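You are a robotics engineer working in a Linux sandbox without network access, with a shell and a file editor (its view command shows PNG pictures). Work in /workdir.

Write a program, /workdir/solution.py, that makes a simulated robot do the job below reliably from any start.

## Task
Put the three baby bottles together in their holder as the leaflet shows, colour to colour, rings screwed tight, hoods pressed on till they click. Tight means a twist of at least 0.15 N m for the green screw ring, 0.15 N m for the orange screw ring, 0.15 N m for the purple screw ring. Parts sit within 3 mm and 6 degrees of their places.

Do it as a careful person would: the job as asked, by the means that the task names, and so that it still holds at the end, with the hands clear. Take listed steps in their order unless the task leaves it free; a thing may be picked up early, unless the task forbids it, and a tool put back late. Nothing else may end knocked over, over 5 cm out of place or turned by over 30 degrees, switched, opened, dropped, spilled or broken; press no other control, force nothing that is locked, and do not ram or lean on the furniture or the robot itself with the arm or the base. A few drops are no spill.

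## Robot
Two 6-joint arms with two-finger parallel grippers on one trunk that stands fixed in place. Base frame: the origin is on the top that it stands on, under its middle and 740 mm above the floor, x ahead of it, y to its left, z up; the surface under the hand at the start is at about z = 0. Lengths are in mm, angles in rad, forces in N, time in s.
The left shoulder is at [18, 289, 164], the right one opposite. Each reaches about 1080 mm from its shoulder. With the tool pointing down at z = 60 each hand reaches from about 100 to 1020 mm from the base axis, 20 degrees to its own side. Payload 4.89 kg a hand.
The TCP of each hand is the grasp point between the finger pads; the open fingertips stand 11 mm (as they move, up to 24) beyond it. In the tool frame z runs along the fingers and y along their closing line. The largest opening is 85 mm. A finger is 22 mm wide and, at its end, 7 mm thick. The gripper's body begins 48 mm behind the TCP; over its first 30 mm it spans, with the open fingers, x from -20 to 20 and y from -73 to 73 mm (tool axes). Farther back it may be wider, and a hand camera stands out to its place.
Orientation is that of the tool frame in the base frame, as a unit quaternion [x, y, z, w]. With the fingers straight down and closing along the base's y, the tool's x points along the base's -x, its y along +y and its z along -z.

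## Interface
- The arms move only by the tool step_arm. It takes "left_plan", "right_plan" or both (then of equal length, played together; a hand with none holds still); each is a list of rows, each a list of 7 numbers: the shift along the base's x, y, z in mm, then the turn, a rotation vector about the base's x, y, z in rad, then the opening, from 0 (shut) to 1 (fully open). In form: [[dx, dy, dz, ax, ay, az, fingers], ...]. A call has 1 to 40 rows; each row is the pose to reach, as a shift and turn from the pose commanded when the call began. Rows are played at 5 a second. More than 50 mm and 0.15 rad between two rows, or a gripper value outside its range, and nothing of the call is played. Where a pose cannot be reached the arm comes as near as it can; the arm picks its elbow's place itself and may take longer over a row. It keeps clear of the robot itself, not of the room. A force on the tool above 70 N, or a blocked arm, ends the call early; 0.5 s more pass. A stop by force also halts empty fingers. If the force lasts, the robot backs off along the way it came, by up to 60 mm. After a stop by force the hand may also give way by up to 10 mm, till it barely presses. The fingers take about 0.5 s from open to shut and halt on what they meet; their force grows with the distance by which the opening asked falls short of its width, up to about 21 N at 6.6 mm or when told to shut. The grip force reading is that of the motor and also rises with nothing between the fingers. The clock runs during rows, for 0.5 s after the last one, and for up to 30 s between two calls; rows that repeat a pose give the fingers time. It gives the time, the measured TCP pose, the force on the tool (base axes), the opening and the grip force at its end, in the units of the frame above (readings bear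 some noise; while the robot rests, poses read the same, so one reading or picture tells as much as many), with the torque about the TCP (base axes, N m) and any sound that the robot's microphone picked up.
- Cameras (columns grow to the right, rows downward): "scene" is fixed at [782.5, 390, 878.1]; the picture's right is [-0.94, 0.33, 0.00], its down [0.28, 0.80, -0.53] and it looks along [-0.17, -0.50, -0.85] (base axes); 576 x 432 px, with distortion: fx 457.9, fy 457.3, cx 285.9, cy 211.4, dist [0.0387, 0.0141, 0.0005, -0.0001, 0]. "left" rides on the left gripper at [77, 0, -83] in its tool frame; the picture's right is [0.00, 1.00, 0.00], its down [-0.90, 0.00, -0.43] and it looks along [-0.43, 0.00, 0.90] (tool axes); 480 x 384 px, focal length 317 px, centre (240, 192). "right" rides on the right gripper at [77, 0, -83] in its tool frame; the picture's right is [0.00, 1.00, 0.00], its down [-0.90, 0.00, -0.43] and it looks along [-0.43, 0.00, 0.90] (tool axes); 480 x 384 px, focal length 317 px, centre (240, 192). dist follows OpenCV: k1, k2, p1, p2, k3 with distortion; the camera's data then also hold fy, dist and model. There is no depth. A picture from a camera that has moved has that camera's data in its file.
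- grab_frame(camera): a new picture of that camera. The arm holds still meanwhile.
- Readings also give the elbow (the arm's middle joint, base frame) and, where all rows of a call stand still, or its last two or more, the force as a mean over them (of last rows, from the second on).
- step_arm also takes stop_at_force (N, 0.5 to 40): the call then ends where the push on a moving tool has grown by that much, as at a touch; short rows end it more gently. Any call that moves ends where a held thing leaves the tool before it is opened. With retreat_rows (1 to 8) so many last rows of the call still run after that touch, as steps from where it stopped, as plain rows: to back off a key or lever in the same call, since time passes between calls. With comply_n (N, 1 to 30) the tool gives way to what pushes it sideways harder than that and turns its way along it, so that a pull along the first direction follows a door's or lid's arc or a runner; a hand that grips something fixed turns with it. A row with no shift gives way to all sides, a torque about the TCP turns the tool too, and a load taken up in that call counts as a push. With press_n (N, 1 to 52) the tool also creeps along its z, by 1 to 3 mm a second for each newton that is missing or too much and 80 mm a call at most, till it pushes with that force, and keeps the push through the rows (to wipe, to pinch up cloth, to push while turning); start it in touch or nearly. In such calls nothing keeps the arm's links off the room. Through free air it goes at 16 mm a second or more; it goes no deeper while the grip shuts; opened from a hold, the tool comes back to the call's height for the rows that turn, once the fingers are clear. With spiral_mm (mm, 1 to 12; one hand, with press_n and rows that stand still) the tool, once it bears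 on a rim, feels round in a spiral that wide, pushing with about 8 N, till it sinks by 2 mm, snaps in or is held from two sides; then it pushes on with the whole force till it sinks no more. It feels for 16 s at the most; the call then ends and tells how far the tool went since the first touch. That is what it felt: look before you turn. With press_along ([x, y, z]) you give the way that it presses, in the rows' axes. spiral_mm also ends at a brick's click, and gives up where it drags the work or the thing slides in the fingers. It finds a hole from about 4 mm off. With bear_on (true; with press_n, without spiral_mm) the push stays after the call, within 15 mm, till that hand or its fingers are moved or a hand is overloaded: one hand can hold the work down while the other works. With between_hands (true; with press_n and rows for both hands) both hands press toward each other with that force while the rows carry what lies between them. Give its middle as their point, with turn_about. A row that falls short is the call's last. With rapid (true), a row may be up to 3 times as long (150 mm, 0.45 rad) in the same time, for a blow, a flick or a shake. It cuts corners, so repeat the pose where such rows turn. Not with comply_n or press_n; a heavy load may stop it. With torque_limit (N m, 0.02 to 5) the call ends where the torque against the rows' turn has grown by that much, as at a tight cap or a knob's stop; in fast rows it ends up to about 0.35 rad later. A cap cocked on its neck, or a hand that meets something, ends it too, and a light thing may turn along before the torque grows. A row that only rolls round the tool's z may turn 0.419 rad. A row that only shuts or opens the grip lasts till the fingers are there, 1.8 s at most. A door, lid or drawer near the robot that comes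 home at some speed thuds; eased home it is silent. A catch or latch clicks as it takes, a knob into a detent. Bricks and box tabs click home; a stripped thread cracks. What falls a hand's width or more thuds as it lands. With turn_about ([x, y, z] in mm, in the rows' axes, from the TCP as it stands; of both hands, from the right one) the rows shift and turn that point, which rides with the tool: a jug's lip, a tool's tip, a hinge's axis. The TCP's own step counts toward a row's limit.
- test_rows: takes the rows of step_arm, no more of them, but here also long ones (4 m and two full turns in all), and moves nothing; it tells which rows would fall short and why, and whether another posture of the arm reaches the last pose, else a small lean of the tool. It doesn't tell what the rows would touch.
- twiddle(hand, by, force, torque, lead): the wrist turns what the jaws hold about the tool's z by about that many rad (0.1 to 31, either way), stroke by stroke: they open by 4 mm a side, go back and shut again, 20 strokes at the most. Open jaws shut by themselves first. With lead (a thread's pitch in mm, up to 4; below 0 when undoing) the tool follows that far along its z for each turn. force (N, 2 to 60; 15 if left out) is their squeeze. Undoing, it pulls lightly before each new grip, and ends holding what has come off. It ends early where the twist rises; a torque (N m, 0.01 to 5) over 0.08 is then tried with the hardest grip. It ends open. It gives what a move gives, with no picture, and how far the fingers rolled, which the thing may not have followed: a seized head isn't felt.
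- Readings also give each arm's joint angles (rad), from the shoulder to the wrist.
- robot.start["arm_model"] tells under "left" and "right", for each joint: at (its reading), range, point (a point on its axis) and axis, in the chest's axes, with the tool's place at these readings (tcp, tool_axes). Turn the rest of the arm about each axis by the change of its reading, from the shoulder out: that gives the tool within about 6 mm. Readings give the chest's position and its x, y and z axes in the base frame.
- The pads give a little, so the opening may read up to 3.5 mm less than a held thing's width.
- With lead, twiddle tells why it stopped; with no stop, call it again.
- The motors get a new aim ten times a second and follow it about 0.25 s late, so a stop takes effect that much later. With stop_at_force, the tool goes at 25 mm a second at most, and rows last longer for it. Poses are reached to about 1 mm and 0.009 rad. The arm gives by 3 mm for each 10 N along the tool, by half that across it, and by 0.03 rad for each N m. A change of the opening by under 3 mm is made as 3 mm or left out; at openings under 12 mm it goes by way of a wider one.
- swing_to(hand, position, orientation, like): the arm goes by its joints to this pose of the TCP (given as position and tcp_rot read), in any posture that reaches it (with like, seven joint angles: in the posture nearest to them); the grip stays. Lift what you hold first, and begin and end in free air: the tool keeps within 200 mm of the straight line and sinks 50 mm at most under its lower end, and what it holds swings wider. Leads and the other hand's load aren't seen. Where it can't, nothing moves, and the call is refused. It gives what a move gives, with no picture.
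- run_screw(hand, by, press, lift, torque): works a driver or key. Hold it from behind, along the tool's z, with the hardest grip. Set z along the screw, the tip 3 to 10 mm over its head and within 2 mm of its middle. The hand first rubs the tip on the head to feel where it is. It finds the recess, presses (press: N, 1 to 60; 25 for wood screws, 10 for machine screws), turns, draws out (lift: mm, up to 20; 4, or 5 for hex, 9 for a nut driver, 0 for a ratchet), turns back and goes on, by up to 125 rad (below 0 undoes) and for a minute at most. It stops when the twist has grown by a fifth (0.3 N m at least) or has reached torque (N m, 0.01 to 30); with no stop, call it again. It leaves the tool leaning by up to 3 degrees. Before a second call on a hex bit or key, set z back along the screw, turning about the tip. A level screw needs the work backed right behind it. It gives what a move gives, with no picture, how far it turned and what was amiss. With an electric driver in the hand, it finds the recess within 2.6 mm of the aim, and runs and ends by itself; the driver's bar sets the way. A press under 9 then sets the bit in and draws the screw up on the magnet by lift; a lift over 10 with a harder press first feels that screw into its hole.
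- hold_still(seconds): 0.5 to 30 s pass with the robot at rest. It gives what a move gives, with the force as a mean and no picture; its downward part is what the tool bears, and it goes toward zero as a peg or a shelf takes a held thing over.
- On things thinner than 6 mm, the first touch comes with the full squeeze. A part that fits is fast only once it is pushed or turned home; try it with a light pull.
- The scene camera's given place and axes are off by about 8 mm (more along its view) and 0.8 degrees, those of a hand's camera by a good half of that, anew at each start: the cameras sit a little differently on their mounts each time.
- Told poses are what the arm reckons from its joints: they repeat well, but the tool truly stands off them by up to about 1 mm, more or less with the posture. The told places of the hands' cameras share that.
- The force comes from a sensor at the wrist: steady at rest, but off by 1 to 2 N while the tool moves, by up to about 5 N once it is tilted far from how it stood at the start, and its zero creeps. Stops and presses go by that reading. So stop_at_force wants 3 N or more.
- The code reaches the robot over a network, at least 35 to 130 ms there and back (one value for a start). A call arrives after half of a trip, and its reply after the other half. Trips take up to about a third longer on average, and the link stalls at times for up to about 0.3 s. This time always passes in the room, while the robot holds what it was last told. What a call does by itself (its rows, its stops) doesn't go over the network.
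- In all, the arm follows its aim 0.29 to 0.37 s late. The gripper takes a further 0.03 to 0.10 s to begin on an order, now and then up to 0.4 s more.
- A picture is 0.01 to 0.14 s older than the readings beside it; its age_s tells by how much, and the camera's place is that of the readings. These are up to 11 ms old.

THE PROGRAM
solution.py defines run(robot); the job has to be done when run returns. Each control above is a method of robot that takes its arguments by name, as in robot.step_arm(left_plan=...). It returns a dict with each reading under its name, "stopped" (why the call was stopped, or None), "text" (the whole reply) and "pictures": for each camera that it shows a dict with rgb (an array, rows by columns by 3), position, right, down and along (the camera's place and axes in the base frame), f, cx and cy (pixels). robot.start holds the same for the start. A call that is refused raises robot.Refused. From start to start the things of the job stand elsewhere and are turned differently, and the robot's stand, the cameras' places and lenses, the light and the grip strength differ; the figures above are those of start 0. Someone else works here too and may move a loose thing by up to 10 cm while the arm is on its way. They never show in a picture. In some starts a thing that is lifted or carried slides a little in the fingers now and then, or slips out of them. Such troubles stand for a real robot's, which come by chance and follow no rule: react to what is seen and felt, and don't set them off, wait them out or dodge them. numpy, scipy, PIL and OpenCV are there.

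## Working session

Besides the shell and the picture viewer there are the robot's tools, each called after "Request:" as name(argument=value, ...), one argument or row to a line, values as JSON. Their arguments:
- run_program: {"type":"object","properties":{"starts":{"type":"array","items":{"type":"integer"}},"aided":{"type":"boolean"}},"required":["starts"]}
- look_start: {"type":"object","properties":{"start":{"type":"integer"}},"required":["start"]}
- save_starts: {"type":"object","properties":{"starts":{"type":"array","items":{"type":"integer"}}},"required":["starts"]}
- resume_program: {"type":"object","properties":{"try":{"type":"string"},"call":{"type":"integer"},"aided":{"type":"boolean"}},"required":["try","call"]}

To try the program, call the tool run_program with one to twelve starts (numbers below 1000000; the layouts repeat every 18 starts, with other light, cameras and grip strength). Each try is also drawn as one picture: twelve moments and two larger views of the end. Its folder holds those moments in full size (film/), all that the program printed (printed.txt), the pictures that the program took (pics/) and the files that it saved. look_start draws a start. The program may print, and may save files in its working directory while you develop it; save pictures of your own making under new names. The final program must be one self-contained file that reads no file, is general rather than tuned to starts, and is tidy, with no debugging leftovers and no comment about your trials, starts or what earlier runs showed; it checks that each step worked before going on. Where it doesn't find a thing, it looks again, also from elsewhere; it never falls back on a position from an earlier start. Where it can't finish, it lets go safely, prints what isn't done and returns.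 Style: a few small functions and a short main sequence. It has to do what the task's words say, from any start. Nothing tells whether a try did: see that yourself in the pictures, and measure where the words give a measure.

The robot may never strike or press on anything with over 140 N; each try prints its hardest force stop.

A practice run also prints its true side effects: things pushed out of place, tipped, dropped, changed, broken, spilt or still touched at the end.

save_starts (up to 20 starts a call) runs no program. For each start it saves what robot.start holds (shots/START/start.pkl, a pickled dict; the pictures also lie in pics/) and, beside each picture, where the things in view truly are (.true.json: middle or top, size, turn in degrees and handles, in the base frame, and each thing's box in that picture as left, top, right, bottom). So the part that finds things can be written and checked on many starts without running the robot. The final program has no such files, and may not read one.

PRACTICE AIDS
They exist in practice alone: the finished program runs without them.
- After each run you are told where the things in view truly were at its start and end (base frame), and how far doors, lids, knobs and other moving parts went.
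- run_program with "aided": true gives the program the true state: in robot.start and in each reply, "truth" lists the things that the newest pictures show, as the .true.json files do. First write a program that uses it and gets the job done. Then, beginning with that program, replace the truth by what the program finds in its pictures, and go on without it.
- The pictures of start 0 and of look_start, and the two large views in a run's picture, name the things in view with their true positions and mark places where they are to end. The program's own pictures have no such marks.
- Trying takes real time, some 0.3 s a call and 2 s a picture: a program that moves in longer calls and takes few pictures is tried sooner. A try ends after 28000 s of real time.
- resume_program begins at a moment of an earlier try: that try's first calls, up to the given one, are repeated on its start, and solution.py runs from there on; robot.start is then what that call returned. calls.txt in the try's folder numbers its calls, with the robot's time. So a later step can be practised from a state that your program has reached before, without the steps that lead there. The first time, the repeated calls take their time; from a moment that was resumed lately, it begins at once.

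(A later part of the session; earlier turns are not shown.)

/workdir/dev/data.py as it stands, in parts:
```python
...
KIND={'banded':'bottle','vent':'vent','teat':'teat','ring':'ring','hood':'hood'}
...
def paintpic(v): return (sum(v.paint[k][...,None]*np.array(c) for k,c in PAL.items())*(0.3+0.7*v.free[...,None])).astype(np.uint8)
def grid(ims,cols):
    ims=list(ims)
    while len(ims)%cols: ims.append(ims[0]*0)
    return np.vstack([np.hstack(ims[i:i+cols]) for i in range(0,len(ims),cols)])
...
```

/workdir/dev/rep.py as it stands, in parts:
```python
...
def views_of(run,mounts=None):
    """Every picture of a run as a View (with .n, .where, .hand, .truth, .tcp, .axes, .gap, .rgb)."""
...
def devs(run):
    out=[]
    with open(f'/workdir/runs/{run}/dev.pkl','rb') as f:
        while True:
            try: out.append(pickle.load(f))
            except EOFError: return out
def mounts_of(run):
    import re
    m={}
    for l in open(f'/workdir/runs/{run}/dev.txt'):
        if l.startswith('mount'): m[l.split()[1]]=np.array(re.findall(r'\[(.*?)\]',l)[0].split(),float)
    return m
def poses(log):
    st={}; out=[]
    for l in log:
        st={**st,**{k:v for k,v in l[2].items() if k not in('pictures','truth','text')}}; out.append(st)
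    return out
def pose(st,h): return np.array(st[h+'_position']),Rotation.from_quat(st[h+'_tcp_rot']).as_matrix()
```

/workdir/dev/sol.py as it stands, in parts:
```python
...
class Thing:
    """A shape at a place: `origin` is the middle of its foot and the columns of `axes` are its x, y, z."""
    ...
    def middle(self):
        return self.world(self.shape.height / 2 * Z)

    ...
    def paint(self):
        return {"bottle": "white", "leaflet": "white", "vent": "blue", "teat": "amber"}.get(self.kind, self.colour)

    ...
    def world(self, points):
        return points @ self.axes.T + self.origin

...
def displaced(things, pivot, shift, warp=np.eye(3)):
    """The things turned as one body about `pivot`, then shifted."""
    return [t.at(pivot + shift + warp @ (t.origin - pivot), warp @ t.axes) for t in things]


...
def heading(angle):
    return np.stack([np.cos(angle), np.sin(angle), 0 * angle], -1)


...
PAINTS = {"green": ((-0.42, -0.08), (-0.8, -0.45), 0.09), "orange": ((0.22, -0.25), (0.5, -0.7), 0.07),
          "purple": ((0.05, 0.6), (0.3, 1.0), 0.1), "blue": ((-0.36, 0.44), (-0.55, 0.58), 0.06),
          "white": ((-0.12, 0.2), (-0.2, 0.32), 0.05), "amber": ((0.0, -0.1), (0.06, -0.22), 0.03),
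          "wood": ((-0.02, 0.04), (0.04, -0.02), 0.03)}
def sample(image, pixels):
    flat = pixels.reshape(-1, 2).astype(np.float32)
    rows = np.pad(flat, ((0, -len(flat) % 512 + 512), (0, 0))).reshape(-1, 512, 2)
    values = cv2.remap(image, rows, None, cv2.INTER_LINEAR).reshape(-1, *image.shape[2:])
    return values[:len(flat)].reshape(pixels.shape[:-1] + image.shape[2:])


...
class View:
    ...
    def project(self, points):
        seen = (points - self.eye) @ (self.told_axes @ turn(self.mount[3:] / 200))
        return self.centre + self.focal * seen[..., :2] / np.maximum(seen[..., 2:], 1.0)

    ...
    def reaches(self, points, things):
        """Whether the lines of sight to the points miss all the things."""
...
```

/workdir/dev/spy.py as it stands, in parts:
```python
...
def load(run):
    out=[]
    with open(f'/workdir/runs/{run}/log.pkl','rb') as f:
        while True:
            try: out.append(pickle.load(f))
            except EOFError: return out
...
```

Request:
run_program(
  starts=[0,2,3,4,5,6,7,8],
  aided=true,
)

```text
start 0: the program ran to its end; ended at 944 s after 532 calls; force stops 0; side effects: none; picture: runs/021_start0/film.png
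truly, at the start (base frame, mm): bottle holder middle [511.0, -39.0, 19.0], turned -6.0 degrees; green banded bottle middle [655.0, 236.0, 55.0], turned -91.0 degrees; vent tube middle [664.0, 137.0, 11.0], turned 46.0 degrees; rubber teat middle [664.0, -360.0, 22.0], turned -154.0 degrees; orange banded bottle middle [558.0, -289.0, 55.0], turned -163.0 degrees; vent tube middle [601.0, 102.0, 11.0], turned 47.0 degrees; rubber teat middle [600.0, -395.0, 22.0], turned 178.0 degrees; purple banded bottle middle [648.0, -242.0, 55.0], turned 57.0 degrees; vent tube middle [575.0, 243.0, 11.0], turned -124.0 degrees; rubber teat middle [378.0, 107.0, 22.0], turned -106.0 degrees; green screw ring middle [540.0, 110.0, 11.0], turned -180.0 degrees; green bottle hood middle [495.0, 230.0, 23.0], turned 90.0 degrees; orange screw ring middle [540.0, 170.0, 11.0], turned 90.0 degrees; orange bottle hood middle [475.0, 170.0, 23.0], turned 90.0 degrees; purple screw ring middle [475.0, 110.0, 11.0], turned -180.0 degrees; purple bottle hood middle [435.0, 230.0, 23.0], turned -90.0 degrees
truly, at the end (base frame, mm): bottle holder middle [511.0, -38.0, 19.0], turned -6.0 degrees; green banded bottle middle [429.0, -25.0, 67.0], turned -26.0 degrees; orange banded bottle middle [512.0, -34.0, 67.0], turned 22.0 degrees; purple banded bottle middle [596.0, -42.0, 67.0], turned 161.0 degrees; green screw ring middle [429.0, -25.0, 122.0], turned 55.0 degrees; green bottle hood middle [429.0, -25.0, 150.0], turned 25.0 degrees; orange screw ring middle [512.0, -34.0, 122.0], turned 8.0 degrees; orange bottle hood middle [512.0, -34.0, 150.0], turned 76.0 degrees; purple screw ring middle [596.0, -42.0, 122.0], turned 59.0 degrees; purple bottle hood middle [596.0, -42.0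, 150.0], turned -108.0 degrees
All three bottles are put together.
 cpu 119

start 2: the program ran to its end; ended at 907 s after 499 calls; force stops 0; side effects: none; picture: runs/021_start2/film.png
truly, at the start (base frame, mm): bottle holder middle [540.0, -88.0, 19.0], turned -171.0 degrees; green banded bottle middle [674.0, 239.0, 55.0], turned -164.0 degrees; vent tube middle [671.0, 123.0, 11.0], turned 26.0 degrees; rubber teat middle [665.0, -325.0, 22.0], turned 163.0 degrees; orange banded bottle middle [558.0, -293.0, 55.0], turned 171.0 degrees; vent tube middle [604.0, 130.0, 11.0], turned 139.0 degrees; rubber teat middle [584.0, -366.0, 22.0], turned -172.0 degrees; purple banded bottle middle [667.0, -423.0, 55.0], turned -9.0 degrees; vent tube middle [582.0, 257.0, 11.0], turned -127.0 degrees; rubber teat middle [400.0, 143.0, 22.0], turned -44.0 degrees; green screw ring middle [540.0, 110.0, 11.0], turned -180.0 degrees; green bottle hood middle [495.0, 230.0, 23.0], turned 90.0 degrees; orange screw ring middle [540.0, 170.0, 11.0], turned -180.0 degrees; orange bottle hood middle [426.0, 43.0, 23.0], turned -75.0 degrees; purple screw ring middle [475.0, 110.0, 11.0], turned -180.0 degrees; purple bottle hood middle [431.0, 238.0, 23.0], turned -88.0 degrees
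truly, at the end (base frame, mm): bottle holder middle [540.0, -88.0, 19.0], turned -171.0 degrees; green banded bottle middle [624.0, -78.0, 67.0], turned 132.0 degrees; rubber teat middle [694.0, -290.0, 12.0], turned 132.0 degrees; orange banded bottle middle [541.0, -92.0, 67.0], turned 137.0 degrees; rubber teat middle [584.0, -366.0, 22.0], turned -172.0 degrees; purple banded bottle middle [459.0, -106.0, 67.0], turned -88.0 degrees; green screw ring middle [624.0, -78.0, 122.0], turned -31.0 degrees; green bottle hood middle [624.0, -78.0, 150.0], turned 71.0 degrees; orange screw ring middle [541.0, -92.0, 122.0], turned -64.0 degrees; orange bottle hood middle [541.0, -92.0, 150.0], turned -80.0 degrees; purple screw ring middle [459.0, -106.0, 122.0], turned 81.0 degrees; purple bottle hood middle [459.0, -106.0, 150.0], turned -115.0 degrees; bottle set leaflet middle [252.0, -176.0, 133.0], turned 85.0 degrees
TROUBLE the teat has left the fingers
All three bottles are put together.
 cpu 115

start 3: the program ran to its end; ended at 1126 s after 603 calls; force stops 0; side effects: none; picture: runs/021_start3/film.png
truly, at the start (base frame, mm): bottle holder middle [522.0, -32.0, 19.0], turned -162.0 degrees; green banded bottle middle [661.0, 228.0, 55.0], turned -166.0 degrees; vent tube middle [663.0, 119.0, 11.0], turned 35.0 degrees; rubber teat middle [644.0, -344.0, 22.0], turned 176.0 degrees; orange banded bottle middle [536.0, -436.0, 55.0], turned 96.0 degrees; vent tube middle [613.0, 137.0, 11.0], turned 141.0 degrees; rubber teat middle [547.0, -335.0, 22.0], turned 169.0 degrees; purple banded bottle middle [667.0, -439.0, 55.0], turned -42.0 degrees; vent tube middle [573.0, 243.0, 11.0], turned -129.0 degrees; rubber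 teat middle [410.0, 97.0, 22.0], turned 5.0 degrees; green screw ring middle [544.0, 105.0, 11.0], turned 176.0 degrees; green bottle hood middle [495.0, 230.0, 23.0], turned 90.0 degrees; orange screw ring middle [540.0, 170.0, 11.0], turned 90.0 degrees; orange bottle hood middle [475.0, 170.0, 23.0], turned 90.0 degrees; purple screw ring middle [475.0, 110.0, 11.0], turned -180.0 degrees; purple bottle hood middle [435.0, 230.0, 23.0], turned -90.0 degrees
truly, at the end (base frame, mm): bottle holder middle [522.0, -33.0, 19.0], turned -162.0 degrees; green banded bottle middle [605.0, -12.0, 67.0], turned -94.0 degrees; orange banded bottle middle [524.0, -37.0, 67.0], turned -124.0 degrees; purple banded bottle middle [445.0, -63.0, 67.0], turned 109.0 degrees; green screw ring middle [605.0, -12.0, 122.0], turned 49.0 degrees; green bottle hood middle [605.0, -12.0, 150.0], turned 69.0 degrees; orange screw ring middle [524.0, -37.0, 122.0], turned -62.0 degrees; orange bottle hood middle [524.0, -37.0, 150.0], turned 74.0 degrees; purple screw ring middle [445.0, -63.0, 122.0], turned 65.0 degrees; purple bottle hood middle [445.0, -63.0, 150.0], turned -117.0 degrees
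TROUBLE things at the hood are not where they were
TROUBLE the fingers did not close on the hood
TROUBLE the hood has left the fingers
TROUBLE things at the hood are not where they were
TROUBLE the green hood does not go home
TROUBLE the green hood does not go home
TROUBLE the green hood does not go home
TROUBLE the green hood does not go home
Stopped, as the green hood does not go home. Not done: fasten the green hood.
 cpu 149

start 4: the program ran to its end; ended at 1181 s after 471 calls; force stops 0; side effects: none; picture: runs/021_start4/film.png
truly, at the start (base frame, mm): bottle holder middle [558.0, -78.0, 19.0], turned -144.0 degrees; green banded bottle middle [651.0, 244.0, 55.0], turned -177.0 degrees; vent tube middle [676.0, 100.0, 11.0], turned 41.0 degrees; rubber teat middle [658.0, -339.0, 22.0], turned 174.0 degrees; orange banded bottle middle [551.0, -432.0, 55.0], turned -40.0 degrees; vent tube middle [612.0, 117.0, 11.0], turned 43.0 degrees; rubber teat middle [565.0, -344.0, 22.0], turned -163.0 degrees; purple banded bottle middle [637.0, -269.0, 55.0], turned -175.0 degrees; vent tube middle [573.0, 243.0, 11.0], turned -129.0 degrees; rubber teat middle [390.0, 110.0, 22.0], turned 149.0 degrees; green screw ring middle [540.0, 110.0, 11.0], turned -180.0 degrees; green bottle hood middle [495.0, 230.0, 23.0], turned 90.0 degrees; orange screw ring middle [540.0, 170.0, 11.0], turned 90.0 degrees; orange bottle hood middle [475.0, 170.0, 23.0], turned 90.0 degrees; purple screw ring middle [475.0, 110.0, 11.0], turned 90.0 degrees; purple bottle hood middle [435.0, 230.0, 23.0], turned -90.0 degrees
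truly, at the end (base frame, mm): bottle holder middle [558.0, -78.0, 19.0], turned -144.0 degrees; green banded bottle middle [651.0, 244.0, 55.0], turned -177.0 degrees; vent tube middle [676.0, 100.0, 11.0], turned 41.0 degrees; rubber teat middle [658.0, -339.0, 22.0], turned 174.0 degrees; orange banded bottle middle [551.0, -432.0, 55.0], turned -40.0 degrees; vent tube middle [612.0, 117.0, 11.0], turned 43.0 degrees; rubber teat middle [565.0, -344.0, 22.0], turned -163.0 degrees; purple banded bottle middle [637.0, -269.0, 55.0], turned -175.0 degrees; vent tube middle [573.0, 243.0, 11.0], turned -129.0 degrees; rubber teat middle [390.0, 110.0, 22.0], turned 149.0 degrees; green screw ring middle [540.0, 110.0, 11.0], turned -180.0 degrees; green bottle hood middle [495.0, 230.0, 23.0], turned 90.0 degrees; orange screw ring middle [540.0, 170.0, 11.0], turned 90.0 degrees; orange bottle hood middle [475.0, 170.0, 23.0], turned 90.0 degrees; purple screw ring middle [475.0, 110.0, 11.0], turned 90.0 degrees; purple bottle hood middle [435.0, 230.0, 23.0], turned -90.0 degrees
TROUBLE a bottle is nowhere to be seen
TROUBLE a bottle is nowhere to be seen
TROUBLE a bottle is nowhere to be seen
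TROUBLE a bottle is nowhere to be seen
TROUBLE a bottle is nowhere to be seen
Stopped, as a bottle is nowhere to be seen. Not done: fit the green bottle, fit the orange bottle, fit the purple bottle, fit the green vent, fit the orange vent, fit the purple vent, fit the green teat, fit the orange teat, fit the purple teat, fit the green ring, fit the orange ring, fit the purple ring, fit the green hood, fit the orange hood, fit the purple hood.
 cpu 207

start 5: the program ran to its end; ended at 246 s after 103 calls; force stops 0; side effects: none; picture: runs/021_start5/film.png
truly, at the start (base frame, mm): bottle holder middle [510.0, -125.0, 19.0], turned 177.0 degrees; green banded bottle middle [643.0, 50.0, 55.0], turned 55.0 degrees; vent tube middle [667.0, 137.0, 11.0], turned 39.0 degrees; rubber teat middle [641.0, -347.0, 22.0], turned 171.0 degrees; orange banded bottle middle [663.0, -430.0, 55.0], turned -23.0 degrees; vent tube middle [613.0, 137.0, 11.0], turned 141.0 degrees; rubber teat middle [559.0, -339.0, 22.0], turned -175.0 degrees; purple banded bottle middle [652.0, -241.0, 55.0], turned -2.0 degrees; vent tube middle [581.0, 219.0, 11.0], turned -129.0 degrees; rubber teat middle [376.0, 126.0, 22.0], turned -94.0 degrees; green screw ring middle [544.0, 113.0, 11.0], turned -174.0 degrees; green bottle hood middle [495.0, 230.0, 23.0], turned 90.0 degrees; orange screw ring middle [679.0, 228.0, 11.0], turned -84.0 degrees; orange bottle hood middle [439.0, 141.0, 23.0], turned 84.0 degrees; purple screw ring middle [465.0, 64.0, 11.0], turned 72.0 degrees; purple bottle hood middle [435.0, 230.0, 23.0], turned 0.0 degrees
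truly, at the end (base frame, mm): bottle holder middle [510.0, -126.0, 19.0], turned 177.0 degrees; green banded bottle middle [593.0, -134.0, 67.0], turned 41.0 degrees; vent tube middle [667.0, 137.0, 11.0], turned 39.0 degrees; rubber teat middle [641.0, -347.0, 22.0], turned 171.0 degrees; orange banded bottle middle [663.0, -430.0, 55.0], turned -23.0 degrees; vent tube middle [613.0, 137.0, 11.0], turned 141.0 degrees; rubber teat middle [559.0, -339.0, 22.0], turned -175.0 degrees; purple banded bottle middle [426.0, -125.0, 67.0], turned -14.0 degrees; vent tube middle [581.0, 219.0, 11.0], turned -129.0 degrees; rubber teat middle [376.0, 126.0, 22.0], turned -94.0 degrees; green screw ring middle [544.0, 113.0, 11.0], turned -174.0 degrees; green bottle hood middle [495.0, 230.0, 23.0], turned 90.0 degrees; orange screw ring middle [679.0, 228.0, 11.0], turned -84.0 degrees; orange bottle hood middle [439.0, 141.0, 23.0], turned 84.0 degrees; purple screw ring middle [465.0, 64.0, 11.0], turned 72.0 degrees; purple bottle hood middle [435.0, 230.0, 23.0], turned 0.0 degrees
TROUBLE no free grip on a bottle
TROUBLE no free grip on a bottle
TROUBLE no free grip on a bottle
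TROUBLE no free grip on a bottle
TROUBLE no free grip on a bottle
Stopped, as no free grip on a bottle. Not done: fit the orange bottle, fit the green vent, fit the orange vent, fit the purple vent, fit the green teat, fit the orange teat, fit the purple teat, fit the green ring, fit the orange ring, fit the purple ring, fit the green hood, fit the orange hood, fit the purple hood.
 cpu 78

start 6: the program ran to its end; ended at 1012 s after 546 calls; force stops 0; side effects: none; picture: runs/021_start6/film.png
truly, at the start (base frame, mm): bottle holder middle [528.0, -137.0, 19.0], turned 88.0 degrees; green banded bottle middle [661.0, 234.0, 55.0], turned 171.0 degrees; vent tube middle [673.0, 81.0, 11.0], turned 50.0 degrees; rubber teat middle [678.0, -366.0, 22.0], turned -173.0 degrees; orange banded bottle middle [655.0, -270.0, 55.0], turned 100.0 degrees; vent tube middle [614.0, 132.0, 11.0], turned 142.0 degrees; rubber teat middle [599.0, -343.0, 22.0], turned -172.0 degrees; purple banded bottle middle [577.0, -436.0, 55.0], turned -73.0 degrees; vent tube middle [578.0, 259.0, 11.0], turned -133.0 degrees; rubber teat middle [383.0, 168.0, 22.0], turned 90.0 degrees; green screw ring middle [540.0, 90.0, 11.0], turned 171.0 degrees; green bottle hood middle [495.0, 230.0, 23.0], turned 90.0 degrees; orange screw ring middle [540.0, 170.0, 11.0], turned 90.0 degrees; orange bottle hood middle [475.0, 170.0, 23.0], turned 90.0 degrees; purple screw ring middle [442.0, 51.0, 11.0], turned -159.0 degrees; purple bottle hood middle [435.0, 230.0, 23.0], turned 0.0 degrees
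truly, at the end (base frame, mm): bottle holder middle [527.0, -138.0, 19.0], turned 88.0 degrees; green banded bottle middle [520.0, -223.0, 67.0], turned -133.0 degrees; orange banded bottle middle [523.0, -139.0, 67.0], turned -129.0 degrees; purple banded bottle middle [527.0, -55.0, 67.0], turned 136.0 degrees; green screw ring middle [520.0, -223.0, 122.0], turned 8.0 degrees; green bottle hood middle [520.0, -223.0, 150.0], turned 16.0 degrees; orange screw ring middle [523.0, -139.0, 122.0], turned 8.0 degrees; orange bottle hood middle [523.0, -139.0, 150.0], turned 65.0 degrees; purple screw ring middle [527.0, -55.0, 122.0], turned 111.0 degrees; purple bottle hood middle [527.0, -55.0, 150.0], turned -27.0 degrees
TROUBLE stopped in row 9 (left hand): the held thing left the tool; the commanded pose is now the measured one
TROUBLE stopped in row 9 (left hand): the held thing left the tool; the commanded pose is now the measured one
All three bottles are put together.
 cpu 122

start 7: the program ran to its end; ended at 834 s after 448 calls; force stops 0; side effects: none; picture: runs/021_start7/film.png
truly, at the start (base frame, mm): bottle holder middle [542.0, -114.0, 19.0], turned 86.0 degrees; green banded bottle middle [673.0, 44.0, 55.0], turned 128.0 degrees; vent tube middle [668.0, 191.0, 11.0], turned 45.0 degrees; rubber teat middle [651.0, -376.0, 22.0], turned -172.0 degrees; orange banded bottle middle [565.0, -290.0, 55.0], turned 176.0 degrees; vent tube middle [615.0, 140.0, 11.0], turned 139.0 degrees; rubber teat middle [563.0, -370.0, 22.0], turned 164.0 degrees; purple banded bottle middle [678.0, -260.0, 55.0], turned -177.0 degrees; vent tube middle [595.0, 243.0, 11.0], turned 154.0 degrees; rubber teat middle [413.0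, 168.0, 22.0], turned -173.0 degrees; green screw ring middle [544.0, 98.0, 11.0], turned 168.0 degrees; green bottle hood middle [503.0, 255.0, 23.0], turned 93.0 degrees; orange screw ring middle [540.0, 170.0, 11.0], turned -180.0 degrees; orange bottle hood middle [475.0, 170.0, 23.0], turned 90.0 degrees; purple screw ring middle [475.0, 110.0, 11.0], turned 90.0 degrees; purple bottle hood middle [435.0, 230.0, 23.0], turned -90.0 degrees
truly, at the end (base frame, mm): bottle holder middle [542.0, -115.0, 19.0], turned 86.0 degrees; green banded bottle middle [532.0, -200.0, 67.0], turned 62.0 degrees; rubber teat middle [651.0, -376.0, 22.0], turned -172.0 degrees; orange banded bottle middle [538.0, -115.0, 67.0], turned -173.0 degrees; rubber teat middle [563.0, -370.0, 22.0], turned 164.0 degrees; purple banded bottle middle [545.0, -32.0, 67.0], turned 169.0 degrees; rubber teat middle [416.0, 163.0, 22.0], turned -174.0 degrees; green screw ring middle [532.0, -200.0, 122.0], turned -88.0 degrees; green bottle hood middle [532.0, -200.0, 150.0], turned 58.0 degrees; orange screw ring middle [538.0, -115.0, 122.0], turned -54.0 degrees; orange bottle hood middle [538.0, -115.0, 150.0], turned 69.0 degrees; purple screw ring middle [545.0, -32.0, 122.0], turned -118.0 degrees; purple bottle hood middle [545.0, -32.0, 150.0], turned -112.0 degrees
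TROUBLE the teat has left the fingers
All three bottles are put together.
 cpu 114

start 8: the program ran to its end; ended at 1023 s after 563 calls; force stops 0; side effects: none; picture: runs/021_start8/film.png
truly, at the start (base frame, mm): bottle holder middle [503.0, -62.0, 19.0], turned -59.0 degrees; green banded bottle middle [675.0, 229.0, 55.0], turned -180.0 degrees; vent tube middle [672.0, 69.0, 12.0], turned 99.0 degrees; rubber teat middle [678.0, -345.0, 22.0], turned 162.0 degrees; orange banded bottle middle [644.0, -422.0, 55.0], turned -68.0 degrees; vent tube middle [607.0, 137.0, 11.0], turned 142.0 degrees; rubber teat middle [554.0, -376.0, 22.0], turned -156.0 degrees; purple banded bottle middle [635.0, -257.0, 55.0], turned -67.0 degrees; vent tube middle [584.0, 233.0, 11.0], turned 139.0 degrees; rubber teat middle [404.0, 142.0, 22.0], turned -122.0 degrees; green screw ring middle [540.0, 110.0, 11.0], turned -180.0 degrees; green bottle hood middle [495.0, 230.0, 23.0], turned 90.0 degrees; orange screw ring middle [540.0, 170.0, 11.0], turned 90.0 degrees; orange bottle hood middle [475.0, 170.0, 23.0], turned 90.0 degrees; purple screw ring middle [475.0, 110.0, 11.0], turned -180.0 degrees; purple bottle hood middle [435.0, 230.0, 23.0], turned -90.0 degrees
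truly, at the end (base frame, mm): bottle holder middle [503.0, -62.0, 19.0], turned -59.0 degrees; green banded bottle middle [464.0, 11.0, 67.0], turned -108.0 degrees; orange banded bottle middle [506.0, -61.0, 67.0], turned 41.0 degrees; purple banded bottle middle [549.0, -133.0, 67.0], turned 40.0 degrees; green screw ring middle [464.0, 11.0, 122.0], turned 28.0 degrees; green bottle hood middle [464.0, 11.0, 150.0], turned 40.0 degrees; orange screw ring middle [506.0, -61.0, 122.0], turned -37.0 degrees; orange bottle hood middle [506.0, -61.0, 150.0], turned 70.0 degrees; purple screw ring middle [549.0, -133.0, 122.0], turned 51.0 degrees; purple bottle hood middle [549.0, -133.0, 150.0], turned -116.0 degrees
TROUBLE the ring does not go into its place
All three bottles are put together.
 cpu 128
```

```bash
cd /workdir; for r in 2 7; do echo == $r; sed -n '/plan teat/,/plan ring/p' runs/021_start$r/dev.txt | cut -c1-150 | head -24; done; echo; grep -h "verify teat" runs/021*/dev.txt | tr '\n' ';'
```

```text
== 2
plan teat purple left [400.3 142.8  22. ] [  0.   0. 338. 322.] 11.2
  holder [ 0.1 -0.3  0. ] 0.74
  gripped 23.7 5.5
  load 23.0 4.5 [0.2]
  load 23.0 4.8 [0.5]
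  lowered [ 0.1  0.6 -0.2] [-0.8 -0.2  2.1]
  verify teat [ 0.6  1.3 -0. ] 3.7 0.34
plan teat orange right [ 665.9 -325.8   22. ] [  0.  15. 330.  22.] 10.7
  holder [-1.6  0.6  0. ] 0.66
  gripped 23.0 5.5
  [251] next_step/fit/pick/slide/step: stopped in row 5 (right hand): the held thing left the tool []
  gap 22.1 0.0
TROUBLE the teat has left the fingers
  verify teat [0. 0. 0.] 0.0 0.37
  verify teat [0. 0. 0.] 0.0 0.36
plan ring green left [542.7 110.4  11. ] [  0.   0. 315. 330.] 10.6
== 7
plan teat purple left [410.6 166.7  22. ] [  0.   0.  22. 330.] 11.1
  holder [-0.3 -0.2  0. ] 0.72
  gripped 23.0 5.5
  [209] next_step/fit/pick/slide/step: stopped in row 4 (left hand): the held thing left the tool []
  gap 21.4 0.0
TROUBLE the teat has left the fingers
  verify teat [0. 0. 0.] 0.0 0.35
  verify teat [0. 0. 0.] 0.0 0.29
  verify teat [0. 0. 0.] 0.0 0.34
plan ring green left [544.6  96.8  11. ] [  0.   0. 338. 315.] 10.6

  verify teat [0.5 2.5 2.2] 3.5 0.61;  verify teat [ 1.1 -1.6  1.6] 3.6 0.62;  verify teat [1.3 0.6 2. ] 3.0 0.63;  verify teat [ 0.6  1.3 -0. ] 3.7 0.34;  verify teat [0. 0. 0.] 0.0 0.37;  verify teat [0. 0. 0.] 0.0 0.36;  verify teat [ 1.9  0.2 -0.3] 6.0 0.41;  verify teat [-0.6 -0.5  3. ] 1.9 0.7;  verify teat [-0.3  0.5  1.8] 2.4 0.7;  verify teat [ 0.2 -0.   1.5] 3.3 0.63;  verify teat [0.4 0.2 0.4] 1.6 0.55;  verify teat [1.6 1.5 2.1] 1.8 0.73;  verify teat [0. 0. 0.] 0.0 0.35;  verify teat [0. 0. 0.] 0.0 0.29;  verify teat [0. 0. 0.] 0.0 0.34;  verify teat [-0.6 -1.4  1.8] 3.5 0.6;  verify teat [0.1 0.  1.3] 1.6 0.71;  verify teat [0.1 0.6 1.3] 1.3 0.73;
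```

```bash
cd /workdir; grep "ring grip\|stroke\|tight" runs/021_start0/dev.txt | cut -c1-120 | head -16; for r in 0 2 3 6 7 8; do echo "== $r"; grep "  tight" runs/021_start$r/dev.txt | cut -c1-130; done; grep -h "ring grip" runs/021*/dev.txt | sed 's/.*\] \([0-9.]*\) \[.*/\1/' | sort -n | uniq -c | tr '\n' ';'
```

```text
  ring grip [ 0.3 -0.7  0.2] 42.0 [0.9 0.1 2.5]
  stroke 155.1 [427.1 -24.1 152.2] 0.02 [-0.8 -1.6 13.6]
  ring grip [-0.6 -0.   0.4] 41.5 [ 1.4 -0.5 -1. ]
  stroke 152.3 [426.6 -24.2 149. ] 0.04 [-2.3 -2.5 16. ]
  ring grip [ 0.8 -0.5  0.3] 42.5 [ 0.4 -0.2  0.8]
  stroke 148.8 [427.5 -24.3 148.6] 0.1 [-3.1 -0.1 16. ]
  [319] next_step/screw/stroke/roll/step: stopped in row 2 (left hand): the torque grew by the amount asked []
  tight [427.8 -25.  148.6] 0.26 False -0.04 [-0.1 -1.5  1.3]
  ring grip [ 0.3 -0.1  0.6] 42.5 [0.  0.3 2.4]
  stroke 155.3 [511.  -33.4 152.2] 0.01 [-2.5 -1.1 15.7]
  ring grip [-0.2 -0.4  0.1] 41.2 [0.2 0.1 0.5]
  stroke 151.9 [510.6 -33.3 148.9] 0.02 [-0.5 -2.  14.6]
  ring grip [0.7 0.2 0.7] 42.5 [0.5 0.4 2.7]
  stroke 149.5 [511.3 -33.4 148.7] 0.2 [-2.9 -0.8 15.9]
  [369] next_step/screw/stroke/roll/step: stopped in row 2 (left hand): the torque grew by the amount asked []
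  tight [511.1 -33.7 148.5] 0.17 False -0.02 [-0.1 -0.6  2.1]
== 0
  tight [427.8 -25.  148.6] 0.26 False -0.04 [-0.1 -1.5  1.3]
  tight [511.1 -33.7 148.5] 0.17 False -0.02 [-0.1 -0.6  2.1]
  tight [510.4 -34.  148.9] 0.24 False -0.04 [ 0.9 -0.8  2.3]
  tight [594.5 -42.4 148.7] 0.25 False -0.02 [0.3 0.  2.8]
== 2
  tight [623.8 -78.3 149.1] 0.29000000000000004 False 0.0 [-1.5  0.   4. ]
  tight [541.1 -92.9 149.1] 0.27 False 0.0 [-2.3  0.   3.2]
  tight [ 458.4 -105.9  148.8] 0.2 False -0.02 [-2.5 -0.7  3.1]
  tight [ 458.2 -105.9  148.9] 0.22000000000000003 False 0.01 [-1.6 -0.8  3.4]
== 3
  tight [604.4 -11.6 147.3] 0.25 False -0.04 [-0.7 -0.1  4.8]
  tight [524.1 -36.7 147.4] 0.24000000000000002 False -0.05 [-0.7 -0.4  1.7]
  tight [445.9 -62.2 147.5] 0.35000000000000003 False -0.04 [-1.4  0.4  1.7]
== 6
  tight [ 518.7 -223.   148.6] 0.33 False -0.06 [-0.3  0.7  4.5]
  tight [526.2 -55.7 148.8] 0.34 False -0.04 [0.3 0.2 2.4]
  tight [ 523.1 -139.1  148.8] 0.32 False -0.02 [0.2 1.1 2.3]
== 7
  tight [ 531.7 -199.9  148.8] 0.30000000000000004 False -0.03 [-1.6  0.7  3.1]
  tight [ 537.7 -116.3  148.9] 0.34 False -0.02 [-1.1  0.1  2.2]
  tight [544.6 -31.6 149. ] 0.28 False -0.03 [-1.6 -0.4  2.3]
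== 8
  tight [505.9 -61.  148.4] 0.29000000000000004 False 0.0 [-0.6  0.4  3.5]
  tight [ 548.  -133.8  148.7] 0.30000000000000004 False -0.05 [-2.   0.4  4.2]
  tight [463.   10.6 148.8] 0.28 False -0.04 [-1.2  0.4  2.5]
      1 40.7;      4 41.2;      7 41.3;      4 41.5;      1 41.6;      2 41.7;      2 41.9;      3 42.0;      4 42.1;      3 42.2;      6 42.3;     13 42.5;      1 42.9;
```

```bash
cd /workdir; echo == 3; sed -n '/plan hood/,$p' runs/021_start3/dev.txt | cut -c1-150 | grep -v "holder \[\|force on the tool changed" | head -70; echo == 4; head -24 runs/021_start4/dev.txt | cut -c1-150
```

```text
== 3
plan hood green left [496.2 229.8  23. ] [  0.   0.  30. 330.] 11.0
  gone hood green [496.3 229.7  23. ] 0.04
TROUBLE things at the hood are not where they were
  verify hood [-2.6  1.3 -7.4] 5.9 0.53
plan hood orange left [476.4 169.2  23. ] [  0.   0. 352. 330.] 11.1
  gripped 46.1 9.4
  load 46.1 9.3 [0.6]
  load 46.1 8.7 [0.5]
  lowered [ 0.1 -0.6 -0.1] [-0.3  0.1  2.3]
  verify hood [-0.1 -0.5  1.7] 0.2 0.73
  touch [-0.5 -0.  -0.6]
  [455] next_step/click/press/step:  ['heard: snap']
  click 20 [ 0.4 -0.3 -2.1] [-2.4  2.4 19.7] True
plan hood purple left [436.1 229.7  23. ] [  0.   0. 352. 322.] 11.3
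  gripped 46.1 9.8
  load 46.1 9.4 [0.7]
  load 46.1 9.6 [0.7]
  lowered [-0.1 -0.3 -0.3] [-0.4  0.2  2.2]
  verify hood [-0.2  0.1  1. ] 0.2 0.78
  touch [ 0.5  0.1 -0.8]
  click 20 [ 0.8 -0.3 -1.7] [-0.9  0.9 19.1] False
  [486] next_step/click/press/step:  ['heard: snap']
  click 35 [ 1.  -0.1 -2.4] [-3.2  3.1 35.5] True
plan hood green left [602.8 -10.9 143.1] [  6. -15. 330. 345.] 6.5
  gripped 43.2 0.0
TROUBLE the fingers did not close on the hood
plan hood green right [604.9  -9.4 143.1] [  6. -15.  82.  98.] 6.0
  gripped 45.1 16.4
  [511] next_step/fit/pick/slide/step: stopped in row 5 (right hand): the held thing left the tool []
  gap 43.2 0.1
TROUBLE the hood has left the fingers
  verify hood [-1.5 -3.3 -4.3] 5.8 0.45
look [602.5 -10.7   0. ] [('hood', 'green')]
look [ 610. -130.    0.] [('hood', 'green')]
  found hood green [558.3 180.8  24.7] 90.0 0.61
plan hood green left [558.3 180.8  24.7] [ 90.  60.   0. 285.] 8.0
TROUBLE things at the hood are not where they were
plan hood green left [555.4 190.6  23. ] [  0.   0. 352. 330.] 10.8
  gripped 46.1 9.1
  load 46.1 9.4 [0.6]
  load 46.1 9.2 [0.5]
  lowered [ 0.3  0.4 -0.1] [-0.4  0.1  2.9]
  verify hood [-0.2  0.5  1. ] 0.3 0.8
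  touch [ 0.2  0.6 -0.6]
  click 20 [ 0.7 -0.2 -1.8] [-0.8  1.4 19.5] False
  [565] next_step/click/press/step:  ['heard: snap']
  click 35 [ 0.9  0.  -2.6] [-4.2  2.1 36.2] True
TROUBLE the green hood does not go home
  touch [ 0.3 -0.  -1.8]
  click 20 [ 1.3 -0.5 -2.2] [-2.6  1.7 20.1] False
  click 35 [ 1.4 -0.4 -2.4] [-4.   2.4 34. ] False
  click 50 [ 1.6 -0.5 -2.5] [-7.1  3.8 50.2] False
TROUBLE the green hood does not go home
  touch [ 0.4 -0.1 -1.9]
  click 20 [ 0.9 -0.6 -2.3] [-2.7  2.7 20.1] False
  click 35 [ 1.  -0.8 -2.5] [-5.5  3.8 36.6] False
  click 50 [ 0.7 -0.7 -2.6] [-7.4  4.  50.5] False
TROUBLE the green hood does not go home
  touch [ 0.6  0.4 -1.9]
  click 20 [ 1.1 -0.1 -2.3] [-2.9  2.  19.9] False
  click 35 [ 1.2 -0.3 -2.4] [-5.8  3.  34.2] False
  click 50 [ 1.  -0.2 -2.6] [-7.8  4.2 49.8] False
TROUBLE the green hood does not go home
  touch [-0.4  0.  -1.9]
  click 20 [ 0.1 -0.2 -2.3] [-2.6  2.  18.8] False
  click 35 [-0.   0.  -2.5] [-3.6  2.8 34.5] False
  click 50 [ 0.1 -0.1 -2.6] [-6.   4.  48.5] False
TROUBLE the green hood does not go home
Stopped, as the green hood does not go home. Not done: fasten the green hood.
== 4
mount left [-0.3 -0.4  5.4 -1.1  1.5  0.3] [559.8 -82.9  12. ]
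mount right [ 0.1  0.3 -7.1 -0.1 -0.1  1. ] [560.1 -81.1  12. ]
  found bottle purple [ 549.9 -431.7   55. ] 0.0 0.89
  found bottle green [650.8 243.   55. ] 0.0 0.82
  found vent None [611.8 118.4  11.8] 79.0 0.88
  found vent None [675.4 100.6  11.8] 79.0 0.85
  found vent None [572.2 242.   11.8] 79.0 0.77
  found teat None [ 564.5 -344.6   22. ] 0.0 0.6
  found teat None [388.5 108.5  22. ] 0.0 0.54
  found teat None [ 657.  -338.6   22. ] 0.0 0.42
  found hood green [493.8 228.7  23. ] 0.0 0.9
  found ring green [539.6 111.4  11. ] 0.0 0.85
  found ring orange [539.  169.2  11. ] 0.0 0.79
  found hood orange [474.1 168.5  23. ] 0.0 0.76
  found hood purple [433.8 228.4  23. ] 0.0 0.86
  verify bottle [ 0.9  1.5 -2.2] 2.8 0.32
look [400.   0.   0.] [('bottle', 'orange'), ('ring', 'purple')]
  found ring purple [474.3 109.5  11. ] 0.0 0.83
look [ 380. -130.    0.] [('bottle', 'orange')]
look [380. 130.   0.] [('bottle', 'orange')]
look [ 610. -130.    0.] [('bottle', 'orange')]
look [610. 130.   0.] [('bottle', 'orange')]
look [ 150. -130.    0.] [('bottle', 'orange')]
look [150. 130.   0.] [('bottle', 'orange')]
```

```bash
cd /workdir; echo == 6; grep -n -B7 -A12 "TROUBLE" runs/021_start6/dev.txt | cut -c1-150 | grep -v "holder \["; echo == 8; grep -B24 -A10 "TROUBLE" runs/021_start8/dev.txt | cut -c1-150 | grep -v "holder \[\|force on the tool changed"; echo == 5; grep -v found runs/021_start5/dev.txt | head -20 | cut -c1-150
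```

```text
== 6
79-  lowered [ 0.5 -0.2 -0.2] [0.7 0.6 1.9]
80-  verify teat [0.4 0.2 0.4] 1.6 0.55
81-plan teat green left [ 676.8 -366.    22. ] [  0.  30. 270. 315.] 8.4
83-  gripped 23.8 3.9
84-  load 23.8 3.7 [0.3]
85-  [260] next_step/fit/place/go/follow/step: stopped in row 9 (left hand): the held thing left the tool []
86:TROUBLE stopped in row 9 (left hand): the held thing left the tool; the commanded pose is now the measured one
87-  verify teat [1.6 1.5 2.1] 1.8 0.73
88-plan ring green left [537.8  90.2  11. ] [  0.   0. 338. 315.] 10.5
90-  gripped 47.6 32.4
91-  load 47.6 32.7 [0.7]
92-  load 47.6 32.5 [0.5]
93-  [283] next_step/fit/place/lower/slide/step: stopped in row 4 (left hand): the force on the tool changed by as much as was asked []
94-  lowered [ 0.2  0.3 10.4] [0.2 0.5 0.3]
95-  lowered [ 0.2  0.1 -0.1] [0.3 0.5 2.2]
96-  verify ring [-0.3  0.2  0.4] 1.1 0.86
98-  ring grip [0.3 0.1 0.5] 42.5 [1.1 0.1 0.6]
--
104-  [316] next_step/screw/stroke/roll/step: stopped in row 3 (left hand): the torque grew by the amount asked []
105-  tight [ 518.7 -223.   148.6] 0.33 False -0.06 [-0.3  0.7  4.5]
106-plan ring orange left [538.7 170.1  11. ] [  0.   0. 345. 322.] 10.8
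108-  gripped 47.6 33.0
109-  load 47.6 32.8 [0.7]
110-  [331] next_step/fit/place/go/follow/step: stopped in row 9 (left hand): the held thing left the tool ['heard: thud']
111:TROUBLE stopped in row 9 (left hand): the held thing left the tool; the commanded pose is now the measured one
112-  verify ring [-6.9  1.5 -0.5] 2.8 0.2
113-look [529.4  -8.1   0. ] [('ring', 'orange')]
114-  found ring orange [455.8  95.7  11. ] 0.0 0.8
115-plan ring purple left [434.7  47.4  11. ] [  0.   0. 278. 322.] 10.9
117-  gripped 48.0 32.6
118-  load 48.0 32.5 [0.7]
119-  load 48.0 32.8 [0.7]
120-  lowered [-0.1 -0.4  0. ] [ 1.1 -0.1  3.1]
121-  verify ring [-1.3 -0.5  0.5] 1.9 0.87
123-  ring grip [ 0.5 -0.4  0.8] 42.5 [0.4 0.4 0.4]
== 8
  verify teat [0.1 0.6 1.3] 1.3 0.73
plan ring green left [538.8 108.1  11. ] [  0.   0. 315. 330.] 11.0
  gripped 47.6 40.2
  load 47.6 40.4 [0.6]
  load 47.6 40.8 [0.6]
  lowered [ 0.7 -0.5 10.3] [ 0.6 -0.8  0.1]
  lowered [-0.  -0.3  8.3] [ 0.1  0.  -0.8]
  lowered [ 0.4  0.7 11.4] [0.  0.2 0.9]
  lowered [-0.3 -0.2 10.2] [-0.5 -0.3  0. ]
  lowered [-0.  -0.8 11.7] [-0.3 -0.5  0.8]
  lowered [ 0.  -0.8  9.9] [ 0.3 -0.6 -0.2]
  lowered [ 0.6  0.  11.6] [ 0.1  0.1 -0.2]
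  lowered [ 0.5 -0.1 11.5] [-1.  -0.3  1.1]
  lowered [-0.1  0.  11.2] [0.7 0.  0.9]
TROUBLE the ring does not go into its place
  lowered [ 0.3 -0.1  0. ] [0.2 0.1 2.7]
plan ring orange left [539.1 169.2  11. ] [  0.   0. 315. 322.] 10.9
  gripped 48.3 40.0
  load 48.3 40.9 [0.6]
  load 48.3 40.7 [0.6]
  lowered [0.5 0.  9.6] [-0.2 -0.4 -0.2]
  lowered [ 0.2 -0.3  0.2] [0.3 0.2 2.4]
  verify ring [-0.3 -0.3  1.2] 1.1 0.85
== 5
mount left [ 1.4  0.5 -6.2  0.5  1.3 -1. ] [ 509.4 -129.9   12. ]
mount right [-4.5 -0.6  4.6 -1.3 -0.1  0. ] [ 511.2 -128.4   12. ]
plan bottle green left [642.7  48.5  55. ] [  0.   0. 338. 322.] 10.3
  holder [-1.7 -1.9  0. ] 0.85
  gripped 52.8 21.8
  load 52.8 21.6 [0.4]
  load 52.8 21.8 [0.4]
  lowered [-0.   0.3  0. ] [ 1.2 -0.7  1.7]
  verify bottle [-1.6 -1.   2. ] 0.1 0.7
plan bottle purple left [ 653.6 -240.5   55. ] [  0.  15. 330. 315.] 9.8
  holder [-0.2 -0.4 -0. ] 0.88
  gripped 53.6 21.8
  load 53.6 21.8 [0.4]
  load 53.6 21.1 [0.3]
  [93] next_step/fit/place/lower/slide/step: stopped in row 5 (left hand): the force on the tool changed by as much as was asked []
  lowered [ 0.6 -0.1 20.8] [ 0.2 -0.8 -0.5]
  lowered [0.6 0.  0.5] [ 2.1 -1.4  1.9]
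  verify bottle [-0.7  0.5  1.4] 0.2 0.67
TROUBLE no free grip on a bottle
TROUBLE no free grip on a bottle
```

```bash
cd /workdir; cat > tmp/t.py <<'E'
import sys; sys.path.insert(0,'/workdir/dev')
from rep import *
run='021_start4'
V=views_of(run,mounts_of(run))[:20]
ims=[]
for c,o in (('orange',(551,-432,0)),('purple',(637,-269,0)),('green',(651,244,0))):
    b=Thing('bottle',c,o); row=[]
    for v in V:
        p=v.project(b.middle)
        if sample(v.free,p):
            band=b.world(27.2*heading(np.arange(0,6.28,.1))+75.5*Z); px=v.project(band[v.reaches(band,[b])])
            print(c,v.n,v.hand,[round(float(sample(v.paint[k]*v.free,px).sum()),1) for k in PAINTS])
            for im in (v.rgb[:,:,::-1],paintpic(v)): row.append(cv2.resize(cv2.getRectSubPix(np.ascontiguousarray(im),(80,80),tuple(map(float,p))),None,fx=2,fy=2))
    ims+= (row+[row[0]*0]*8)[:8]
cv2.imwrite('tmp/a.png',grid(ims,8))
E
python tmp/t.py
```

```text
orange 5 left [0.0, 0.0, 0.0, 0.0, 0.0, 0.0, 0.0]
orange 16 right [0.0, 0.0, 0.0, 0.0, 0.0, 0.0, 0.0]
orange 18 right [0.0, 0.0, 0.2, 0.0, 21.7, 0.0, 0.1]
orange 20 right [0.3, 0.1, 3.2, 0.1, 20.8, 0.0, 1.4]
orange 22 right [0.5, 0.3, 4.8, 0.1, 15.4, 0.0, 4.9]
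orange 24 right [0.1, 0.0, 0.3, 0.0, 20.0, 0.0, 2.6]
purple 5 left [0.1, 0.0, 22.5, 0.0, 7.5, 0.0, 0.9]
purple 16 right [0.1, 0.0, 16.5, 0.1, 9.0, 0.0, 1.4]
purple 18 right [0.1, 0.0, 19.5, 0.1, 7.6, 0.0, 0.7]
purple 20 right [0.0, 0.0, 19.2, 0.1, 8.1, 0.0, 0.5]
purple 22 right [0.1, 0.0, 12.5, 0.1, 13.2, 0.0, 0.1]
purple 35 left [0.0, 0.0, 24.6, 0.0, 2.1, 0.0, 1.3]
purple 37 left [0.1, 0.0, 25.1, 0.0, 3.4, 0.0, 0.4]
purple 48 right [0.0, 0.0, 26.9, 0.0, 1.6, 0.0, 0.5]
purple 50 right [0.1, 0.0, 25.6, 0.0, 2.8, 0.0, 1.4]
green 5 left [16.6, 0.0, 0.1, 0.2, 8.6, 0.0, 2.4]
green 7 left [15.3, 0.0, 0.2, 0.4, 10.3, 0.0, 2.7]
green 9 left [18.3, 0.0, 0.1, 0.2, 7.7, 0.0, 2.6]
green 18 right [2.2, 0.0, 0.0, 0.0, 0.0, 0.0, 0.0]
```

View /workdir/tmp/a.png

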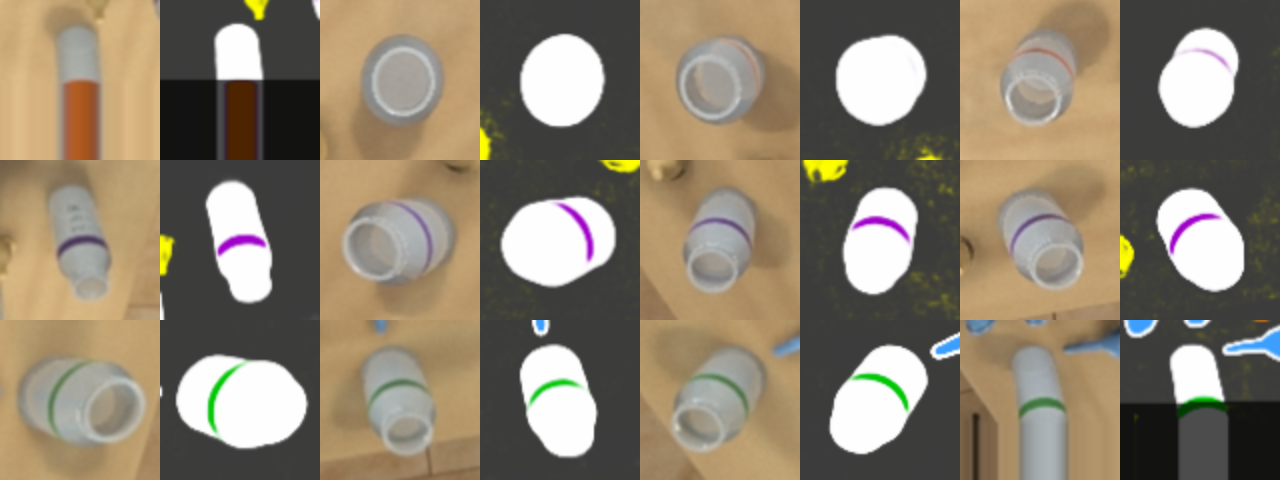

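```bash
cd /workdir; cat > dev/inhand.py <<'E'
"""true - nominal place of the load at each check, in tool axes; and the true offset from the stack at the first lowering."""
import sys; sys.path.insert(0,'/workdir/dev')
from rep import *
np.set_printoptions(precision=1,suppress=True,linewidth=220)
import os
for run in sys.argv[1:]:
    log=spy.load(run); P=poses(log); out=[]
    for d in devs(run):
        j=d['n']; h=d['hand']; tcp,ax=pose(P[j-1],h); kind,col,o,A=d['load']
        nom=displaced([Thing(kind,col,o,A)],0*Z,tcp,ax)[0]
        tr=log[j][2].get('truth',[])
        held=min([t for t in tr if KIND.get(t['name'].split()[-1],None)==kind or kind in t['name'].split()[:-1] and kind!='bottle'],key=lambda t:np.linalg.norm(np.array(t['centre'])-nom.middle),default=None)
        if not held: continue
        e=ax.T@(np.array(held['centre'])-nom.middle); s=''
        if '/place/' in log[j][3]:
            low=[i for i in range(j,min(j+6,len(log))) if 'lower' in log[i][3]]
            b=min([t for t in tr if 'banded' in t['name'] and t is not held],key=lambda t:np.linalg.norm(np.array(t['centre'])[:2]-nom.middle[:2]),default=None)
            if low and b and kind!='bottle': s=' off'+str((np.array(held['centre'])+pose(P[low[0]],h)[0]-tcp-b['centre'])[:2])
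        out.append(f"{j}{h[0]} {kind}{e}{s}")
    print(run,'; '.join(o for o in out if os.environ.get('K','') in o))
E
K=ring python dev/inhand.py 021_start{0,2,3,6,7,8}; python dev/inhand.py 021_start{5,8}
```

```text
021_start0 274l ring[ 0.4 -0.  -0.6]; 276l ring[-0.3  0.5 -0. ] off[2.3 1.5]; 333l ring[0.5 0.1 0.7]; 335l ring[ 0.7 -0.2 -0.7] off[1.1 1. ]; 392l ring[-0.2 -0.4 -0.3]; 394l ring[ 0.2 -0.9 -0.5] off[1.2 0.4]
021_start2 273l ring[ 1.5 -0.1 -0.7]; 275l ring[1.1 0.1 0.2] off[ 0.9 -0.3]; 316l ring[ 0.6 -0.2  0.4]; 318l ring[0.9 0.1 0.2] off[0.3 0.6]; 358l ring[0.8 0.2 0.5]; 360l ring[1.4 0.3 0.3] off[0.1 0.2]
021_start3 278l ring[ 1.3  0.2 -0.5]; 280l ring[ 2.2 -0.7  0. ] off[-1.2 -0.1]; 327l ring[1.9 0.1 0.2]; 329l ring[ 2.1 -0.1 -0.2] off[-1.5  0.7]; 377l ring[1.1 0.1 0.2]; 379l ring[ 2. -0.  0.] off[0.2 1.2]
021_start6 278l ring[-1.2  0.3  0.3]; 280l ring[-1.2  0.7 -0.1] off[ 0.1 -2.2]; 330l ring[-1.2  0.2 -0.3]; 355l ring[ 0.8 -0.7 -0.1]; 357l ring[ 0.9 -0.2  0. ] off[-0.3 -0.2]; 404l ring[-0.4  0.1 -0.2]; 406l ring[ 0.3 -0.1 -0.5] off[-2.1 -0.5]
021_start7 236l ring[ 0.1 -0.3  0.3]; 238l ring[0.3 0.3 0.4] off[-0.8  0.3]; 279l ring[1.  0.3 0.4]; 281l ring[ 0.7  0.2 -0.1] off[-0.1  0.1]; 321l ring[ 0.8 -0.2 -0.2]; 323l ring[ 1.7 -0.5 -1. ] off[-2.7 -0.3]
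021_start8 279l ring[ 0.3  0.3 -0.1]; 281l ring[0.8 0.8 0.3] off[-1.7 -1.2]; 325l ring[ 0.3  0.1 -0.4]; 327l ring[ 0.8 -0.4  0. ] off[-2. -1.]; 377l ring[ 0.8 -0.  -0.4]; 379l ring[ 1.1  0.3 -0.4] off[-1.  0.]; 427l ring[ 0.1  0.  -0.6]; 429l ring[0.3 0.2 0. ] off[-0.5 -0.8]
021_start5 
021_start8 137l vent[ 1.3  0.7 -1. ]; 139l vent[ 0.7  0.5 -1.2] off[-0.7 -0.2]; 161l vent[ 0.2 -0.7  0.8]; 164l vent[-0.2 -0.2  0.8] off[ 0.4 -2.8]; 187l vent[-1.   0.7  1.1]; 190l vent[-0.8  0.1  1.2] off[ 0.3 -0.6]; 211l teat[-0.1  0.   0. ]; 213l teat[0.2 0.6 0.4] off[-0.4 -0.3]; 234r teat[ 1.1  0.1 -0.4]; 236r teat[ 1.2  0.3 -0.4] off[0.1 0.9]; 256r teat[ 0.3 -0.1 -0.2]; 258r teat[0.8 0.1 0.1] off[-0.2  0.8]; 279l ring[ 0.3  0.3 -0.1]; 281l ring[0.8 0.8 0.3] off[-1.7 -1.2]; 325l ring[ 0.3  0.1 -0.4]; 327l ring[ 0.8 -0.4  0. ] off[-2. -1.]; 377l ring[ 0.8 -0.  -0.4]; 379l ring[ 1.1  0.3 -0.4] off[-1.  0.]; 427l ring[ 0.1  0.  -0.6]; 429l ring[0.3 0.2 0. ] off[-0.5 -0.8]; 477l hood[-0.5 -0.2 -0.7]; 479l hood[-0.7  0.2 -0.4] off[ 0.4 -1.3]; 509l hood[-0.2  0.2 -0.2]; 511l hood[0.8 0.3 0.7] off[-1.5 -0.7]; 541l hood[-0.4 -0.3  0.1]; 543l hood[-0.4 -0.3  0. ] off[-0.9 -2.5]
```

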